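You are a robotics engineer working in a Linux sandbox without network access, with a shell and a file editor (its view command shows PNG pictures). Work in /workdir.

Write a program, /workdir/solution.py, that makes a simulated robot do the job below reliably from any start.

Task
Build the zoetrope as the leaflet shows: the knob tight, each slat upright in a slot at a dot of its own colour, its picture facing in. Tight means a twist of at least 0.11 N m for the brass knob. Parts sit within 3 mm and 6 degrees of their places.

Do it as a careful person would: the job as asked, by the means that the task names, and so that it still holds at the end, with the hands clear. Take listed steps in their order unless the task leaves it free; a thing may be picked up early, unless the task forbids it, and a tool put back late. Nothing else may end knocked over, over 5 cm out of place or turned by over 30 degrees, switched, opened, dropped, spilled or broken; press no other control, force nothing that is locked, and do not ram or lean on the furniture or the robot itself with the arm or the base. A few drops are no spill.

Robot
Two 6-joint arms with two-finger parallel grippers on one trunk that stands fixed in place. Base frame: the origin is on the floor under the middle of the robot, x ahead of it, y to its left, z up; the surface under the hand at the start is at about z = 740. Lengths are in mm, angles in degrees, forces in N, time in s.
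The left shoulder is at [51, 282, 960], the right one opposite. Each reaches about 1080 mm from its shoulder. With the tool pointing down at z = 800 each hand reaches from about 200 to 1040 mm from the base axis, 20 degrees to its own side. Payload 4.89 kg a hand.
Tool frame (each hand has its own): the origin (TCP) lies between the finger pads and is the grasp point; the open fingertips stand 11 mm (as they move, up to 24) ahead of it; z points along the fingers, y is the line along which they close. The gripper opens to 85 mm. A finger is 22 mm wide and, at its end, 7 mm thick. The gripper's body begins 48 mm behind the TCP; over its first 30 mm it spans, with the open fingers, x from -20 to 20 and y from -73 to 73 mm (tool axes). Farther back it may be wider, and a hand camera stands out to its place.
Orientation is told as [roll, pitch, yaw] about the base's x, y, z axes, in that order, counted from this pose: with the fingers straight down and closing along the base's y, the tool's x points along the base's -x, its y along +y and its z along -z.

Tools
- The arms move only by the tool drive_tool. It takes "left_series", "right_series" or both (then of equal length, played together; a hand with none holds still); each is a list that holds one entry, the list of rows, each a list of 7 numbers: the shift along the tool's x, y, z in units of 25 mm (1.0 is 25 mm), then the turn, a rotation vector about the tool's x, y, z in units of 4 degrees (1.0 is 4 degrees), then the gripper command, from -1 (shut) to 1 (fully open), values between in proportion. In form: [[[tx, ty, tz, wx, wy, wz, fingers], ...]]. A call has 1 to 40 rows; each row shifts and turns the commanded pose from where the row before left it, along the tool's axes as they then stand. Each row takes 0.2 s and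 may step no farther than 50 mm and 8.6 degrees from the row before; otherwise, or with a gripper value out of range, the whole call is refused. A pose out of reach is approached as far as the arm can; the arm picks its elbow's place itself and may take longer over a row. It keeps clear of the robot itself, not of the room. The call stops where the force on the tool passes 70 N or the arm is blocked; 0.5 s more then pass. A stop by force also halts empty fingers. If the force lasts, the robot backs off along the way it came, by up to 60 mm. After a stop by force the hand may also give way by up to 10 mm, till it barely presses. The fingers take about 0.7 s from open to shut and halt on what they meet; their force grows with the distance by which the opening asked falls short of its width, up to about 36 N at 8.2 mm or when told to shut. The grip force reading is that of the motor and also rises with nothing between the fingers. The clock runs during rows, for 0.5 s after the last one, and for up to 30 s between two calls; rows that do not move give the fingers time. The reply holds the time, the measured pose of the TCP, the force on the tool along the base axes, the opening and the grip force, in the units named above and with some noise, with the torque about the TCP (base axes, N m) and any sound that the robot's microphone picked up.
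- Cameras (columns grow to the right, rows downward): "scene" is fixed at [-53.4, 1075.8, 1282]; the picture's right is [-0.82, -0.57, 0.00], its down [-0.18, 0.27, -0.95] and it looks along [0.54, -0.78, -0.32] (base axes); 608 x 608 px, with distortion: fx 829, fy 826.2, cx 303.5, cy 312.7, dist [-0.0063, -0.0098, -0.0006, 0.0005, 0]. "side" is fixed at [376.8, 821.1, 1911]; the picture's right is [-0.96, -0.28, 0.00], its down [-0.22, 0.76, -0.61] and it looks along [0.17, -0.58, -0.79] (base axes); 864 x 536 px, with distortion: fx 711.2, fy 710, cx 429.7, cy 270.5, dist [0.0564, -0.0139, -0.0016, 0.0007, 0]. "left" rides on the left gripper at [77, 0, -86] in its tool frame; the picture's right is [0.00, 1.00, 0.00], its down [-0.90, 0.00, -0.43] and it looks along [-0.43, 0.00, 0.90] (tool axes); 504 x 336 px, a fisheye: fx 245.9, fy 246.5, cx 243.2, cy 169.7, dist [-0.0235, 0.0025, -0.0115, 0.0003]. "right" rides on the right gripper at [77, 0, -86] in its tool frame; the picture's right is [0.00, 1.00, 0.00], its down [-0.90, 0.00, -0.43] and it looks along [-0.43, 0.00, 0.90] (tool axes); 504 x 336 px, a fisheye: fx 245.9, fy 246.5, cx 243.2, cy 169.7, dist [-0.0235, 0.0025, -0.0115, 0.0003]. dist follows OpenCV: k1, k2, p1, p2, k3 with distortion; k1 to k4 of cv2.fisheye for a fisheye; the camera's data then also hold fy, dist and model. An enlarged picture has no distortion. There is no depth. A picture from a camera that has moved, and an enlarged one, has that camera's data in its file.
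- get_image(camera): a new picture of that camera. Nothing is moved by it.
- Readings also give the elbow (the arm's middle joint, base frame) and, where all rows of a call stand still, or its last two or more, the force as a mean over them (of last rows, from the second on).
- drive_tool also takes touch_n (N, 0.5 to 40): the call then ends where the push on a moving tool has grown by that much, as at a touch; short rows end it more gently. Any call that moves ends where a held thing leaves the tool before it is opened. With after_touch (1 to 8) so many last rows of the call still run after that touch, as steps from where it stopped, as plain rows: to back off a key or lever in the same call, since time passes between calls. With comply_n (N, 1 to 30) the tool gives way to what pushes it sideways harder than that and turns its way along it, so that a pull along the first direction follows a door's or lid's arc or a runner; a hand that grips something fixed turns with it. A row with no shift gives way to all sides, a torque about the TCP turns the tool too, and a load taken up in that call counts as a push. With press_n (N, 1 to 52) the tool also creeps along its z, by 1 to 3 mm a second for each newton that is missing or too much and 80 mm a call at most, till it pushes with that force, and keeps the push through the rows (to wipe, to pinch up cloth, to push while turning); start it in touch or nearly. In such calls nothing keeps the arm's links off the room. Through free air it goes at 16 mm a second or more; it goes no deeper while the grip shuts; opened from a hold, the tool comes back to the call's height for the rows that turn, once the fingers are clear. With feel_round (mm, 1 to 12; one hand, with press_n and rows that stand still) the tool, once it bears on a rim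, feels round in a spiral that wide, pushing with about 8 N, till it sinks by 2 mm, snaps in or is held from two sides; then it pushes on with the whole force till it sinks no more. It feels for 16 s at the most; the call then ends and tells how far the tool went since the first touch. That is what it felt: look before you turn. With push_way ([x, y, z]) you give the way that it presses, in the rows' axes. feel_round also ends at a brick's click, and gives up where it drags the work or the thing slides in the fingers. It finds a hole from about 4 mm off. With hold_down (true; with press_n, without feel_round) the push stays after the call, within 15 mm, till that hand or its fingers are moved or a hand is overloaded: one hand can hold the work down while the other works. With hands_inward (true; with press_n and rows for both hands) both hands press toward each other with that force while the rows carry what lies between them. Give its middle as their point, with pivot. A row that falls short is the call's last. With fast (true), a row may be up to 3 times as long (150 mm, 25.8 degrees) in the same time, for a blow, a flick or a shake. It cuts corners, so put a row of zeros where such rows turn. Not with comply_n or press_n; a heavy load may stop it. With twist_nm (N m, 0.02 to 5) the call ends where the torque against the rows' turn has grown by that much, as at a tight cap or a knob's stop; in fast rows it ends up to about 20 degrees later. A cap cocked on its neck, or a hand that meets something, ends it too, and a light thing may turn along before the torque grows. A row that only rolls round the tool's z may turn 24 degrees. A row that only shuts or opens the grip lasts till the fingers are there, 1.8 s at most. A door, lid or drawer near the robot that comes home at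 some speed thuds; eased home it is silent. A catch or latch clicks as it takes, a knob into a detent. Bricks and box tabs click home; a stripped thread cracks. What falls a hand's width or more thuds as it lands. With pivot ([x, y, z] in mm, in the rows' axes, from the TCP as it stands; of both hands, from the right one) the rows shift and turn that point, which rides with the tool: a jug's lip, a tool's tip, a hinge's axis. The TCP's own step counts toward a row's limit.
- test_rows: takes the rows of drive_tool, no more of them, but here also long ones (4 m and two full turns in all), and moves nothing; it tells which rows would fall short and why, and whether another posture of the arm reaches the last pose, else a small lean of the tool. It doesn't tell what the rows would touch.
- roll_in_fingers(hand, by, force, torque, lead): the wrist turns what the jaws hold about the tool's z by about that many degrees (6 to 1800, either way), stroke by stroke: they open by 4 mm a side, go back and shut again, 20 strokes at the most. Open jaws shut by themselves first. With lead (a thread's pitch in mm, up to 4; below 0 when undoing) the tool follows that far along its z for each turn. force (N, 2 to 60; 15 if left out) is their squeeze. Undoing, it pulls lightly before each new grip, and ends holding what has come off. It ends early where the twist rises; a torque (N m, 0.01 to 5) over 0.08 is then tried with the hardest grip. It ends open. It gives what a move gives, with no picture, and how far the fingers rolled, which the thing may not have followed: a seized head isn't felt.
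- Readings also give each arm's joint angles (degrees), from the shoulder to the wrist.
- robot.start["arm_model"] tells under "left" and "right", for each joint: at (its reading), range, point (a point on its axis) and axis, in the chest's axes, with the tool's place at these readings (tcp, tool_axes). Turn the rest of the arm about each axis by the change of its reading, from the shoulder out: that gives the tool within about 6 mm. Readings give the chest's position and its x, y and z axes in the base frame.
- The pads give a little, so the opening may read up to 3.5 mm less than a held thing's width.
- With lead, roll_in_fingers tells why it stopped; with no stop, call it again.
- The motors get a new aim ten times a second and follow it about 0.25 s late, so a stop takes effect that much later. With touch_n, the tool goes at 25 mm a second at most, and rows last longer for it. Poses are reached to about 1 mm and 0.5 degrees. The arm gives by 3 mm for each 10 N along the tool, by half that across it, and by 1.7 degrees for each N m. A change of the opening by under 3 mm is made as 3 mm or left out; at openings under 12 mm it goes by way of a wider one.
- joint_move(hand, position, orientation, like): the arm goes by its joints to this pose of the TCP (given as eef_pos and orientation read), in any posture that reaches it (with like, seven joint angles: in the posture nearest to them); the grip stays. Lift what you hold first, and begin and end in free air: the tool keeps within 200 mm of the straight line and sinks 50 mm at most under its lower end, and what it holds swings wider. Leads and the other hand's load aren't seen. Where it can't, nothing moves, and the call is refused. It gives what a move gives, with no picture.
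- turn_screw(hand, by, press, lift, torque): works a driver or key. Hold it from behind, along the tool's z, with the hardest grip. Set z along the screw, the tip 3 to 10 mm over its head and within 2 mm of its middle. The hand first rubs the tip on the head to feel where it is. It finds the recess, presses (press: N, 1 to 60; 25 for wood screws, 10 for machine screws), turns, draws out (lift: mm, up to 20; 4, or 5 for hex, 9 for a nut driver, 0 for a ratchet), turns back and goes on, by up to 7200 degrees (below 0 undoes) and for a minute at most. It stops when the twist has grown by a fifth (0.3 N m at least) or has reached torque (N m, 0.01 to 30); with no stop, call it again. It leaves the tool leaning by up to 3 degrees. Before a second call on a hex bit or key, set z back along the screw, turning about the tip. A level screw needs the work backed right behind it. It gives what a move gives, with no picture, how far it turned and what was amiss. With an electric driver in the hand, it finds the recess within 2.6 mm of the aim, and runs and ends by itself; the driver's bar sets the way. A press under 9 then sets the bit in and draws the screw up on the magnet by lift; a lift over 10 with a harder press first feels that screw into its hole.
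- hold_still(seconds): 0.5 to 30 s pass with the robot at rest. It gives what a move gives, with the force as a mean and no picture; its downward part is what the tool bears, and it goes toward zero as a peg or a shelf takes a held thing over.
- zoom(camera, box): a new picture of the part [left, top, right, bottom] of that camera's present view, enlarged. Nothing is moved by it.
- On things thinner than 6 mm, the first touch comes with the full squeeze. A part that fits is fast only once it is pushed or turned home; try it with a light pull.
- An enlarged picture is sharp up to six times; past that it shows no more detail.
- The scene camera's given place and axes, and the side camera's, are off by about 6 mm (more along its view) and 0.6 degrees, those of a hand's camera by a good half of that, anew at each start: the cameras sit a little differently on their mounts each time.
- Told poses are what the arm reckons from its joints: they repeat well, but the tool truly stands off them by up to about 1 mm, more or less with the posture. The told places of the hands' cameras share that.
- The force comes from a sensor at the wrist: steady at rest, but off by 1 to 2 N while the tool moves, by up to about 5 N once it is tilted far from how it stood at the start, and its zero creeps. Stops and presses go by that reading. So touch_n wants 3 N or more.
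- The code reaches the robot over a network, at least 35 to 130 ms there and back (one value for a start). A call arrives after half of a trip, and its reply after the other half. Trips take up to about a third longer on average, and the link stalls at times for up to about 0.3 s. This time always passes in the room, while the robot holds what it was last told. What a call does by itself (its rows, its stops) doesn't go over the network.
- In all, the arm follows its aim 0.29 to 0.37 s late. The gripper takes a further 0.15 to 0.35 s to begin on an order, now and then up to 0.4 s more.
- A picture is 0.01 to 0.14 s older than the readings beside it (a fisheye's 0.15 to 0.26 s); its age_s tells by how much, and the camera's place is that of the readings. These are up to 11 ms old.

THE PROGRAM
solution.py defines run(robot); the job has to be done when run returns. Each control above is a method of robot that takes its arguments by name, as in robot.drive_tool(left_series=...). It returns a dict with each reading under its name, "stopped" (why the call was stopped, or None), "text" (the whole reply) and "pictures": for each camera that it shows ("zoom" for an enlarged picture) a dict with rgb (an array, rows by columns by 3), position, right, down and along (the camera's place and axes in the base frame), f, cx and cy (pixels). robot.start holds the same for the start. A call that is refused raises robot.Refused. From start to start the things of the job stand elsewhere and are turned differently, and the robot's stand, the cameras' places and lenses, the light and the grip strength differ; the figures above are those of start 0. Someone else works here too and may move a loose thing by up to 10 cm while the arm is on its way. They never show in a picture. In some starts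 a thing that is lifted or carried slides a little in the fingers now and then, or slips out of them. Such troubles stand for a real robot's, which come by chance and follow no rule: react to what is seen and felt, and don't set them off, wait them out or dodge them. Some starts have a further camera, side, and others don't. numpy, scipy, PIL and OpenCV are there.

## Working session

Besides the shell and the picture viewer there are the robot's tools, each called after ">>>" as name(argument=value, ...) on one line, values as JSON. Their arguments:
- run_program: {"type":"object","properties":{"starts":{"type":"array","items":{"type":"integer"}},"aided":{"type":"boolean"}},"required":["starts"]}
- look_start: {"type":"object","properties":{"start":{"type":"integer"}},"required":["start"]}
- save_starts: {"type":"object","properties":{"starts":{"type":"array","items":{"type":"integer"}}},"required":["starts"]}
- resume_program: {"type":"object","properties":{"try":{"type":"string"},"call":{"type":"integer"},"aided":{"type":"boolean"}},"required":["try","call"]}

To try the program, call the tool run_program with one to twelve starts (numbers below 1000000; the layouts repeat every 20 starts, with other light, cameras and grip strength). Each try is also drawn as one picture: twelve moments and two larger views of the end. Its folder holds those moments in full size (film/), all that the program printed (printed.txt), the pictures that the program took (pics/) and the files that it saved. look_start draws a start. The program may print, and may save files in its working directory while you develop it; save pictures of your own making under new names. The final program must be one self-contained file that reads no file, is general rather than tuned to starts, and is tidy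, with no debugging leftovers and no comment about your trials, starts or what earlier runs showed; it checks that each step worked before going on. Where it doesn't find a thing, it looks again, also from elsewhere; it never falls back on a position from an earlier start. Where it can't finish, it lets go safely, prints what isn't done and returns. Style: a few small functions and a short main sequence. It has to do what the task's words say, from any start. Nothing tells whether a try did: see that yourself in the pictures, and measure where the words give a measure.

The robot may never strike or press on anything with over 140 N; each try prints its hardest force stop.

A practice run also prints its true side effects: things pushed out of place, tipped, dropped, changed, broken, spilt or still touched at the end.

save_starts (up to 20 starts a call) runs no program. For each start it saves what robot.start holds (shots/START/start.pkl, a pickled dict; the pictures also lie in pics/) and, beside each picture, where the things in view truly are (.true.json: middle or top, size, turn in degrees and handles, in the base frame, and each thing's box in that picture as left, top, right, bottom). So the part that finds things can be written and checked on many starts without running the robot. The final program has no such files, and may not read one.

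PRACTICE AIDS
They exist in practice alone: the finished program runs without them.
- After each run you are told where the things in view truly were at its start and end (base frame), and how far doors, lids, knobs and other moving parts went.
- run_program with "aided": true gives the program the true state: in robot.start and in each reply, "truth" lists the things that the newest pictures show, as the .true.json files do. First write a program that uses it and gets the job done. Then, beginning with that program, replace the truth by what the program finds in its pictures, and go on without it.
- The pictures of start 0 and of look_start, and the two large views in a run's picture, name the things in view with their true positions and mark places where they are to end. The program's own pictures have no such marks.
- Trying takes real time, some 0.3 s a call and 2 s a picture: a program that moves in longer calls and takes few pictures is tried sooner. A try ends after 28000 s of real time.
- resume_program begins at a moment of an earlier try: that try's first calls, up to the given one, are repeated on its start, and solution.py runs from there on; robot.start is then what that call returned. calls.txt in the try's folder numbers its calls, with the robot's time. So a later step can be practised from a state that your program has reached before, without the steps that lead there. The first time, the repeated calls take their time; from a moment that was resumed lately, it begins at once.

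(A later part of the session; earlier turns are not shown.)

```bash
cd /workdir; ls; ls runs | tail -30; wc -l dev/src/*.py
```

```text
debug.txt
dev
pics
runs
shots
solution.py
start0
020_start46
020_start47
020_start48
020_start50
020_start51
020_start53
020_start55
020_start59
021_start24
021_start25
022_start24
022_start25
022_start32
022_start49
022_start56
022_start60
022_start62
022_start67
023_start61
023_start63
023_start64
023_start65
023_start66
023_start68
023_start69
023_start70
023_start72
023_start73
023_start74
023_start77
  371 dev/src/10_core.py
  198 dev/src/20_parts.py
  158 dev/src/30_edges.py
  232 dev/src/40_bench.py
  210 dev/src/50_handle.py
  238 dev/src/60_build.py
 1407 total
```

```bash
cd /workdir; cat dev/src/10_core.py dev/src/20_parts.py
```

```text
"""Builds the zoetrope in the leaflet's order: collar, bearing, disc, bearing, washer, knob, twelve slats.

Everything is found with the two hand cameras, which are first calibrated on a ball bearing.
Lengths are in mm, angles in degrees, forces in N; places are in the base frame unless said otherwise.
"""
import itertools
from dataclasses import dataclass

import cv2
import numpy as np
from scipy.ndimage import map_coordinates
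from scipy.optimize import least_squares
from scipy.spatial.transform import Rotation

X, Y, Z = np.eye(3)
POINTING_DOWN = np.diag([-1.0, 1.0, -1.0])
MAT_GUESS = 749.0
TRAVEL_Z, STRIDE, FINGER_ROOM = 975.0, 45.0, 13.0
LEAST_STRETCH, MOST_STRETCH, WRIST_RANGE = 220.0, 811.0, 165.0
WRIST_OUT, WRIST_ASIDE, WRIST_TO_TCP = 100.0, 134.0, 242.0


class Trouble(Exception):
    """A step did not work."""


class Slipped(Trouble):
    """A part has left the fingers."""


class Hindered(Trouble):
    """The fingers cannot get at a part."""


# ---------------------------------------------------------------- geometry

def turn(vector):
    """Rotation matrix of a rotation vector in degrees."""
    return Rotation.from_rotvec(np.asarray(vector, float), degrees=True).as_matrix()


def turn_of(matrix):
    return Rotation.from_matrix(matrix).as_rotvec(degrees=True)


def tool(yaw=0.0, pitch=0.0, roll=0.0):
    """Tool axes for an orientation as the robot tells it."""
    return turn(yaw * Z) @ turn(pitch * Y) @ turn(roll * X) @ POINTING_DOWN


def wrap(angle, period=360.0):
    return (angle + period / 2) % period - period / 2


def bearing_of(vector):
    """Direction of a vector seen from above."""
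    return np.degrees(np.arctan2(vector[1], vector[0]))


def yaw_of(axes):
    """Yaw of tool axes once their lean is taken out."""
    return bearing_of(-(swing(axes[:, 2], -Z) @ axes)[:, 0])


def swing(a, b):
    """The smallest rotation that takes direction a to direction b."""
    axis = np.cross(a, b)
    return turn(unit(axis) * np.degrees(np.arctan2(np.linalg.norm(axis), a @ b)))


def unit(vectors):
    return vectors / (np.linalg.norm(vectors, axis=-1, keepdims=True) + 1e-12)


def spokes(angles):
    """Level unit vectors at these angles."""
    angles = np.radians(angles)
    return np.stack([np.cos(angles), np.sin(angles), 0 * angles], -1)


def at_height(point, z):
    return np.array([point[0], point[1], z])


def apart(a, b):
    """Level distance between two places."""
    return float(np.hypot(a[0] - b[0], a[1] - b[1]))


@dataclass
class Pose:
    place: np.ndarray
    axes: np.ndarray

    def __call__(self, points):
        """Points of this frame, in its parent frame."""
        return np.asarray(points, float) @ self.axes.T + self.place

    def __matmul__(self, other):
        return Pose(self(other.place), self.axes @ other.axes)

    def inverse(self):
        return Pose(-self.place @ self.axes, self.axes.T)

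    def nudged(self, change):
        """Shifted by change[:3] and turned by change[3:], along and about its own axes."""
        return self @ Pose(np.asarray(change[:3], float), turn(change[3:]))

    def raised(self, by):
        return Pose(self.place + by * Z, self.axes)

    def at(self, height):
        return Pose(at_height(self.place, height), self.axes)

    @property
    def tilt(self):
        return float(np.degrees(np.arccos(np.clip(self.axes[2, 2], -1, 1))))


def upright(place, yaw=0.0):
    return Pose(np.asarray(place, float), turn(yaw * Z))


# ---------------------------------------------------------------- pictures

class Picture:
    """An enlarged (distortion-free) picture of a hand's camera."""

    def __init__(self, shot, hand):
        self.rgb = shot["rgb"]
        self.focal = shot["f"]
        self.middle = np.array([shot["cx"], shot["cy"]])
        self.told = Pose(np.array(shot["position"]), np.stack([shot["right"], shot["down"], shot["along"]], 1))
        self.hand = hand
        self.tool = hand.pose
        self.gap = hand.gap
        self.fields = {}
        self.correct(hand.camera_error)

    def correct(self, camera_error):
        self.camera = self.told.nudged(camera_error)

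    def pixels(self, points):
        local = (np.asarray(points, float) - self.camera.place) @ self.camera.axes
        return local[..., :2] / np.maximum(local[..., 2:], 1.0) * self.focal + self.middle

    def on_level(self, pixels, z):
        """Where the rays through these pixels reach the height z."""
        flat = (np.asarray(pixels, float) - self.middle) / self.focal
        rays = np.concatenate([flat, np.ones_like(flat[..., :1])], -1) @ self.camera.axes.T
        return self.camera.place + rays * (z - self.camera.place[2]) / np.minimum(rays[..., 2:], -1e-3)

    def scale(self, point):
        """Pixels per mm at this place."""
        return self.focal / max((point - self.camera.place) @ self.camera.axes[:, 2], 1.0)

    def holds(self, points):
        pixels = self.pixels(points)
        return np.all((pixels > 2) & (pixels < np.array(self.rgb.shape[1::-1]) - 3), axis=-1)

    def colours(self, points):
        pixels = np.clip(np.rint(self.pixels(points)).astype(int), 0, np.array(self.rgb.shape[1::-1]) - 1)
        return cv2.blur(self.rgb, (3, 3))[pixels[..., 1], pixels[..., 0]].astype(np.float32)

    def falls(self, measure, shrink=1):
        """How fast and which way (as complex numbers) a measure of the colour falls, per pixel."""
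        if (measure, shrink) not in self.fields:
            small = cv2.resize(self.rgb.astype(np.float32), None, fx=1 / shrink, fy=1 / shrink,
                               interpolation=cv2.INTER_AREA)
            down, right = np.gradient(cv2.GaussianBlur(measure(small), (0, 0), 1.0))
            self.fields[measure, shrink] = -(right + 1j * down).astype(np.complex64)
        return self.fields[measure, shrink]

    def directions(self, measure, shrink):
        """The same with every clear edge at strength 1, and an empty border."""
        if (measure, -shrink) not in self.fields:
            falls = self.falls(measure, shrink)
            self.fields[measure, -shrink] = np.pad(falls / np.hypot(np.abs(falls), 0.06), 1)
        return self.fields[measure, -shrink]


# ---------------------------------------------------------------- hands

class Hand:
    """One arm: keeps track of its commanded pose (aim), moves it, and takes pictures."""

    def __init__(self, robot, side):
        self.robot, self.side = robot, side
        self.fingers = 1.0
        self.held = self.taken_at = None
        self.camera_error = np.zeros(6)
        self.read(robot.start)
        self.aim = self.pose
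        self.lens = robot.start["pictures"][side]
        self.camera_mount = self.pose.inverse() @ Picture(self.lens, self).told
        self.shoulder = np.array(robot.start["arm_model"][side]["point"][0]) + robot.start["chest position"]

    def call(self, control, **arguments):
        try:
            return getattr(self.robot, control)(**arguments)
        except self.robot.Refused as refusal:
            raise Trouble(f"{control} was refused: {refusal}") from None

    def read(self, reply):
        roll, pitch, yaw = reply[self.side + "_orientation"]
        self.pose = Pose(np.array(reply[self.side + "_eef_pos"], float), tool(yaw, pitch, roll))
        self.gap = reply[self.side + "_finger_gap"]
        self.force = np.array(reply[self.side + "_force"])
        self.torque = np.array(reply[self.side + "_wrist_torque"])
        self.stopped = reply["stopped"] or ""
        note_reply(self, reply)  #dbg

    def heading(self, place):
        """The yaw at which the wrist is in the middle of its range."""
        out = (place - self.shoulder)[:2]
        aside = np.arcsin(min(WRIST_ASIDE / np.linalg.norm(out), 1.0))
        return bearing_of(out) + np.sign(self.shoulder[1]) * np.degrees(aside)

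    def wrist(self, pose):
        return wrap(yaw_of(pose.axes) - self.heading(pose.place))

    def stretch(self, pose):
        """How far the arm has to stretch for this pose."""
        joint = pose([0, 0, -WRIST_TO_TCP])
        ahead = spokes(self.heading(joint))
        link = unit(np.array([-pose.axes[2, 2], pose.axes[:, 2] @ ahead]))
        return np.linalg.norm(np.array([ahead, Z]) @ (joint - self.shoulder) - WRIST_OUT * link)

    def reaches(self, pose):
        return LEAST_STRETCH < self.stretch(pose) < MOST_STRETCH and abs(self.wrist(pose)) <= WRIST_RANGE

    def above(self, pose, height):
        """The pose raised to this height, or as near to it as the arm reaches."""
        return next(filter(self.reaches, map(pose.at, np.arange(height, pose.place[2], -5.0))), pose)

    def drawn_in(self, pose):
        """The pose moved toward the shoulder until the arm is long enough for it."""
        inward = -spokes(bearing_of(pose.place - self.shoulder))
        poses = (Pose(pose.place + by * inward, pose.axes) for by in range(0, 200, 2))
        return next((one for one in poses if self.stretch(one) < MOST_STRETCH), pose)

    def rows(self, poses, step=STRIDE):
        """Rows from the aim through these poses; turns go the way that the wrist allows."""
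        rows, here = [], self.aim
        for goal in poses:
            start = here
            spin = self.heading(goal.place) + self.wrist(goal) - self.heading(start.place) - self.wrist(start)
            lean = turn_of((turn(spin * Z) @ start.axes).T @ goal.axes)
            slant = max(np.hypot(*start.axes[:2, 2]), np.hypot(*goal.axes[:2, 2]))
            sweep = WRIST_TO_TCP * np.radians(np.linalg.norm(lean) + abs(spin) * slant)
            count = int(np.ceil(max((np.linalg.norm(goal.place - start.place) + sweep) / step,
                                    (abs(spin) + np.linalg.norm(lean)) / 8.4, 1)))
            for share in np.arange(1, count + 1) / count:
                pose = Pose(start.place + share * (goal.place - start.place),
                            turn(share * spin * Z) @ start.axes @ turn(share * lean))
                if share < 1 and sweep > STRIDE:
                    pose = self.drawn_in(pose)
                change = here.inverse() @ pose
                rows.append([*(change.place / 25).tolist(), *(turn_of(change.axes) / 4).tolist(), self.fingers])
                here = pose
        return rows

    def rest(self, count):
        return [[0.0] * 6 + [self.fingers]] * count

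    def drive(self, rows, **options):
        for first in range(0, len(rows), 40):
            note_call(self, rows[first:first + 40], options)  #dbg
            self.read(self.call("drive_tool", **{self.side + "_series": [rows[first:first + 40]]}, **options))
            if self.stopped:
                break
        if self.held and (self.gap < max(self.held.kind.width - 5, 1.2) or "left the tool" in self.stopped):
            lost = self.held
            self.let_go()
            raise Slipped(f"the {lost} slipped out of the fingers")

    def move(self, *poses, step=STRIDE):
        """Through free air."""
        self.drive(self.rows(poses, step) + self.rest(2))
        self.aim = poses[-1]
        miss = self.pose.inverse() @ self.aim
        if np.linalg.norm(miss.place) > 2.0 or np.linalg.norm(turn_of(miss.axes)) > 0.7 or self.stopped:
            self.aim = self.pose
        if np.linalg.norm(miss.place) > 20.0 or np.linalg.norm(turn_of(miss.axes)) > 6.0 or self.stopped:
            raise Trouble(f"the {self.side} hand did not get to {np.round(poses[-1].place)}")

    def feel(self, goal, step, touch=5.0, **options):
        """Slowly toward the goal; tells whether it touched something on the way."""
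        self.drive(self.rows([goal], step), touch_n=touch, **options)
        touched = bool(self.stopped)
        self.aim = self.pose if touched or options else goal
        return touched

    def descend(self, goal):
        """Down by feel, the last stretch gently; tells whether it touched something on the way."""
        return self.feel(goal.raised(25), 5) or self.feel(goal, 3)

    def rise(self, by, step=STRIDE):
        self.move(self.above(self.aim, self.aim.place[2] + by), step=step)

    def back_off(self, by):
        """Straight up from a contact, which may have left the aim off the true pose."""
        self.aim = self.pose
        self.drive(self.rows([self.pose.raised(by)], 8) + self.rest(2))
        self.aim = self.pose

    def travel(self, goal):
        """Up, across above everything on the mat, and down to a pose in free air."""
        height = max(TRAVEL_Z, min(self.aim.place[2], goal.place[2]))
        self.move(self.above(self.aim, height), self.above(goal, height), goal)

    def park(self):
        pose = Pose(np.array([400.0, self.shoulder[1] * 1.25, 1080.0]), tool())
        if np.linalg.norm(self.pose.place - pose.place) > 10:
            self.travel(pose)

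    def grip(self, opening):
        self.fingers = float(np.clip(opening / 42.5 - 1, -1, 1))
        self.drive(self.rest(1))
        self.drive(self.rest(1))

    def let_go(self):
        width, self.held = max(self.held.kind.width, self.gap), None
        self.grip(width + FINGER_ROOM)
        self.aim = self.pose

    def zoom(self, box):
        width, height = self.lens["rgb"].shape[1::-1]
        left, top, right, bottom = np.clip(box, 0, [width, height] * 2).astype(int).tolist()
        if right - left < 20 or bottom - top < 20:
            raise Trouble("the camera does not face what it should look at")
        reply = self.call("zoom", camera=self.side, box=[left, top, right, bottom])
        note_truth(reply)  #dbg
        return keep(Picture(reply["pictures"]["zoom"], self))  #dbg
        return Picture(reply["pictures"]["zoom"], self)

    def look(self, place, radius):
        """An enlarged picture of a ball of this radius round the place."""
        local = (self.pose @ self.camera_mount).nudged(self.camera_error).inverse()(place)
        off_axis = np.arctan2(np.hypot(*local[:2]), local[2])
        pixel = unit(local[:2]) * off_axis * self.lens["f"] + [self.lens["cx"], self.lens["cy"]]
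        half = max(np.arctan(radius / np.linalg.norm(local)) * self.lens["f"], 36)
        return self.zoom([*(pixel - half), *(pixel + half)])

    def view(self, place, radius, offset, yaw=0.0, pitch=0.0):
        """Looks at a place from where it lies at this offset from the tool, at the nearest yaw within reach."""
        turns = (tool(yaw + change, pitch) for change in sorted(range(-180, 180, 15), key=abs))
        poses = [Pose(place - axes @ offset, axes) for axes in turns]
        pose = next(filter(self.reaches, itertools.chain(poses, map(self.drawn_in, poses))), None)
        if pose is None:
            raise Trouble(f"the {self.side} hand cannot look at {np.round(place)}")
        self.travel(pose)
        self.drive(self.rest(1))
        return self.look(place, radius)


def fingertips(gap):
    """How far the fingertips stand ahead of the TCP."""
    return np.interp(gap, [20, 30, 42, 55, 85], [24, 23.4, 22, 20, 11])


def gripper_clearance(pose, gap, points):
    """The least distance of these points from the gripper, which is taken as a few boxes."""
    half = gap / 2
    boxes = np.array([[-11, half, 0, 11, half + 7, 6], [-11, half, 6, 11, half + 14, 42],
                      [-16, 0, 42, 16, half + 37, 56], [-20, 0, 56, 20, half + 44, 72],
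                      [-20, 0, 72, 20, 72, 104], [-56, 0, 104, 102, 46, 300]])
    local = pose.inverse()(points)
    local = np.stack([local[:, 0], np.abs(local[:, 1]), fingertips(gap) - local[:, 2]], -1)[:, None]
    outside = np.maximum(boxes[:, :3] - local, local - boxes[:, 3:])
    return float(np.min(np.linalg.norm(np.maximum(outside, 0), axis=-1) + np.minimum(outside.max(-1), 0)))
# ---------------------------------------------------------------- the parts and what they look like

SLAT_COLOURS = {"red": (200, 45, 45), "orange": (235, 125, 35), "yellow": (225, 195, 40),
                "green": (50, 150, 70), "blue": (40, 95, 200), "purple": (125, 65, 180)}
SLOT_COLOURS = list(SLAT_COLOURS) * 2
MAT_COLOUR, BRASS_COLOUR = (150, 125, 100), (170, 125, 40)


def shares(rgb):
    """A colour without its brightness."""
    rgb = np.asarray(rgb, np.float32) + 4
    return rgb / rgb.sum(-1, keepdims=True)


def tint(colour):
    """A measure that is 0 on the mat and 1 on this colour, in light and shade alike."""
    way = shares(colour) - shares(MAT_COLOUR)
    return lambda rgb: (shares(rgb) - shares(MAT_COLOUR)) @ way / (way @ way)


def light(rgb):
    return np.sqrt(rgb.max(-1) / rgb.mean()) * 3


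def dark(rgb):
    return -light(rgb)


def white(rgb):
    return np.sqrt(rgb.min(-1) / rgb.mean()) * 3


def hollow(rgb):
    return -white(rgb)


def tint_or_white(colour):
    measure = tint(colour)
    return lambda rgb: np.maximum(measure(rgb), 0.7 * (white(rgb) - 3))


def reddish(rgb):
    return shares(rgb) @ np.float32([12, -24, 12])


def turned_shape(*profile, at=(0, 0, 0)):
    """Points on circles, each given as (radius, height)."""
    return np.concatenate([radius * spokes(np.arange(0, 360, 5.0)) + z * Z + at for radius, z in profile])


def block(xs, ys, zs):
    return np.array(list(itertools.product(xs, ys, zs)), float)


def facing(yaws, pitch=0, spin=0):
    """Axes that are spun about their z, then pitched, then turned to each of these yaws."""
    return tuple(turn(yaw * Z) @ turn(pitch * Y) @ turn(spin * Z) for yaw in yaws)


@dataclass(eq=False)
class Kind:
    """A kind of part. Its frame has the origin under its middle and z upward; a slat's picture faces its x."""
    name: str
    patches: list            # (points, measure): the measure is higher inside the points' outline than round it
    body: np.ndarray         # points that the gripper has to keep clear of
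    width: float             # between the fingers
    height: float
    tips: float = 0.0        # height of the fingertips over its foot when it is held
    stands: float = 0.0      # height of its foot over the mat
    seat: tuple = ()         # points of the peg or holder that it comes on
    rests: tuple = facing([0])  # the axes worth trying when it is looked for
    leans: float = 0.0       # how far it leans from those, as a rule
    grain: float = 0.75      # size of the details by which it is looked for

    def middle(self, pose):
        return pose([0, 0, self.height / 2])

    def posed(self, middle, axes):
        return Pose(middle - axes[:, 2] * self.height / 2, axes)

    def postures(self, middle):
        return [self.posed(middle, axes) for axes in self.rests]

    @property
    def radius(self):
        return max(np.linalg.norm(points - self.height / 2 * Z, axis=1).max() for points, _ in self.patches)


brassy = tint(BRASS_COLOUR)
DOT_RING, DOT_Z, SLOT_RING, SLOT_FLOOR, SLOT_MOUTH, DISC_RADIUS = 62.0, 4.3, 78.0, 5.0, 16.0, 91.0
DOTS = DOT_RING * spokes(np.arange(12) * 30.0) + DOT_Z * Z
SPINDLE_TOP, BOSS_TOP, THREAD_PITCH = 104.0, 26.0, 1.25
PEG = turned_shape((9, 0), (5, 9))
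KNOB_SHAPE = turned_shape((14.7, 4.3), (14.7, 12.5), (12.5, 15.8), (9, 18.3), (4, 20))

BASE = Kind("base", [(block([-64, 64], [-64, 64], [10, 18]), reddish)],
            np.concatenate([block(np.arange(-64, 65, 8), np.arange(-64, 65, 8), [18]),
                            turned_shape((76, 10), (40, BOSS_TOP), (5, SPINDLE_TOP))]),
            128, 18, rests=facing(range(0, 90, 5)), grain=2.0)
SPINDLE = Kind("spindle", [(turned_shape((3.1, 0)), white)], turned_shape((5, 0)), 10, 0, stands=SPINDLE_TOP, grain=0.4)
COLLAR = Kind("collar", [(turned_shape((10, 0.6), (10, 17.4)), brassy)], turned_shape((10, 0), (10, 18)),
              20, 18, tips=6, rests=facing([0]) + facing(range(0, 180, 20), 90))
BEARING = Kind("bearing", [(turned_shape((11.9, 9)), dark), (turned_shape((7.6, 9)), light)], turned_shape((15, 9)),
               30, 9, tips=-1.5, stands=7, seat=PEG)
WASHER = Kind("washer", [(turned_shape((12, 0.5), (12, 8.5)), white), (turned_shape((5.3, 8.4)), hollow)],
              turned_shape((12, 9)), 24, 9, tips=-1, stands=7, seat=PEG)
KNOB = Kind("knob", [(KNOB_SHAPE, brassy)], KNOB_SHAPE, 29, 20.5, tips=2)
DISC = Kind("disc", [(turned_shape((8.4, 0), at=dot), light) for dot in DOTS],
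            turned_shape((DISC_RADIUS, 5), (83, SLOT_MOUTH), (73, SLOT_MOUTH), (22, 30)),
            43.5, 30, tips=11, stands=7, rests=facing(np.arange(0, 30, 3.75)), leans=5, grain=2.0)
PLATE = block([-1.5, 1.5], np.arange(-17, 18, 8.5), np.arange(0, 79, 13))
CORNERS = block([-1.5, 1.5], [-17, 17], [0, 78])
HOLDER = block([-5, 5], np.arange(-22, 23, 4), [10])
SLAT = Kind("slat", [(block([1.6], [-14, 14], [17, 65.5]), white)], np.concatenate([PLATE, HOLDER]),
            3, 78, tips=34, seat=HOLDER, rests=facing(range(0, 360, 15)), leans=1.5)
FALLEN_RESTS = sum((facing(range(0, 180 if pitch == 90 else 360, 15), pitch, spin)
                    for pitch in (90, 68, 45, 22) for spin in (0, 45, 90, 135)), ())
FALLEN_SLATS = {colour: Kind("fallen slat", [(CORNERS, tint_or_white(rgb))], PLATE, 3, 78, rests=FALLEN_RESTS, leans=8,
                             grain=2.0) for colour, rgb in SLAT_COLOURS.items()}

# What goes on the spindle, in order, each with the height of its top over the mat once it is seated.
STACK = [(COLLAR, 44.0), (BEARING, 53.0), (DISC, 78.0), (BEARING, 83.0), (WASHER, 92.0)]


@dataclass(eq=False)
class Part:
    kind: Kind
    pose: Pose
    colour: str = ""

    def __str__(self):
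        return f"{self.colour} {self.kind.name}".strip()

    @property
    def middle(self):
        return self.kind.middle(self.pose)

    @property
    def body(self):
        return self.pose(self.kind.body)

    @property
    def fallen(self):
        return self.kind in FALLEN_SLATS.values()


def hue_misfit(colours):
    """How far each of these colours is in hue from each slat colour."""
    hues = [np.angle(np.asarray(rgb, float) @ np.exp(2j * np.pi * np.arange(3) / 3), deg=True)
            for rgb in (colours, list(SLAT_COLOURS.values()))]
    return np.abs(wrap(hues[0][..., None] - hues[1]))


def share_of(colour, seen, mat):
    """The share of the seen colours that belong to a slat of this colour, rather than to the mat or another slat."""
    measure = tint(SLAT_COLOURS[colour])
    vivid = (np.ptp(shares(seen), axis=1) > 1.5 * np.ptp(shares(mat))) | (measure(seen) > measure(mat) + 0.3)
    return np.mean(vivid & (hue_misfit(seen).argmin(1) == SLOT_COLOURS.index(colour)))


def colour_of(picture, kind, pose):
    """The colour of a slat's frame, unless that is as dull as wood; other parts go by no colour."""
    if "slat" not in kind.name:
        return ""
    heights = [70, 73] if kind is SLAT else [4, 8, 70, 74]
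    frame = np.median(picture.colours(pose(block([1.5], [-10, -5, 0, 5, 10], heights))), axis=0)
    colour = SLOT_COLOURS[np.argmin(hue_misfit(frame))]
    return colour if tint(SLAT_COLOURS[colour])(frame) > 0.45 else "dull"


def right_way_round(picture, kind, pose):
    """The true axes of a slat that lies flat, of the four with this outline: the corners at its foot are cut off."""
    def colours(ys, zs):
        return picture.colours(pose(block([1.5 * np.sign(pose.axes[2, 0])], ys, zs)))

    foot, top = (kind.patches[0][1](colours([-16.8, -16.2, 16.2, 16.8], zs)).mean() for zs in ([0.2, 0.8], [77.2, 77.8]))
    rim, panel = (np.median(colours([-12, -9, 9, 12], zs).min(1)) for zs in ([6, 72], [21, 39, 57]))
    up, front = np.sign(top - foot + 1e-6), np.sign(panel - 1.3 * rim - 1e-3) * np.sign(pose.axes[2, 0])
    dbg("right way round", foot, top, rim, panel)  #dbg
    return pose.axes * [front, front * up, up]


def slots_of(picture, disc):
    """A slat's pose in each slot: red, orange, yellow, green, blue, purple and so on round the disc."""
    misfit = hue_misfit(picture.colours(disc(DOTS)))
    rounds = [(first + way * np.arange(12)) % 12 for first in range(6) for way in (1, -1)]
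    order = min(rounds, key=lambda dots: misfit[dots, np.arange(12) % 6].sum())
    if np.median(misfit[order, np.arange(12) % 6]) > 20:
        raise Trouble("the colours of the disc's dots are unclear")
    return [disc @ upright(SLOT_RING * spokes(30.0 * dot) + SLOT_FLOOR * Z, 30.0 * dot + 180) for dot in order]


def slot_is_filled(picture, slots, index):
    """Whether a picture from above shows the top of a slat of the right colour over this slot."""
    mat = np.median([picture.colours(slot([-13, 20, SLAT.height])) for slot in slots], axis=0)
    top = picture.colours(slots[index](block(range(-6, 10), range(-12, 13, 4), [SLAT.height])))
    if share_of(SLOT_COLOURS[index], top, mat) < 0.15: dbg("DOUBTFUL slot", index, share_of(SLOT_COLOURS[index], top, mat))  #dbg
    return share_of(SLOT_COLOURS[index], top, mat) > 0.04
```

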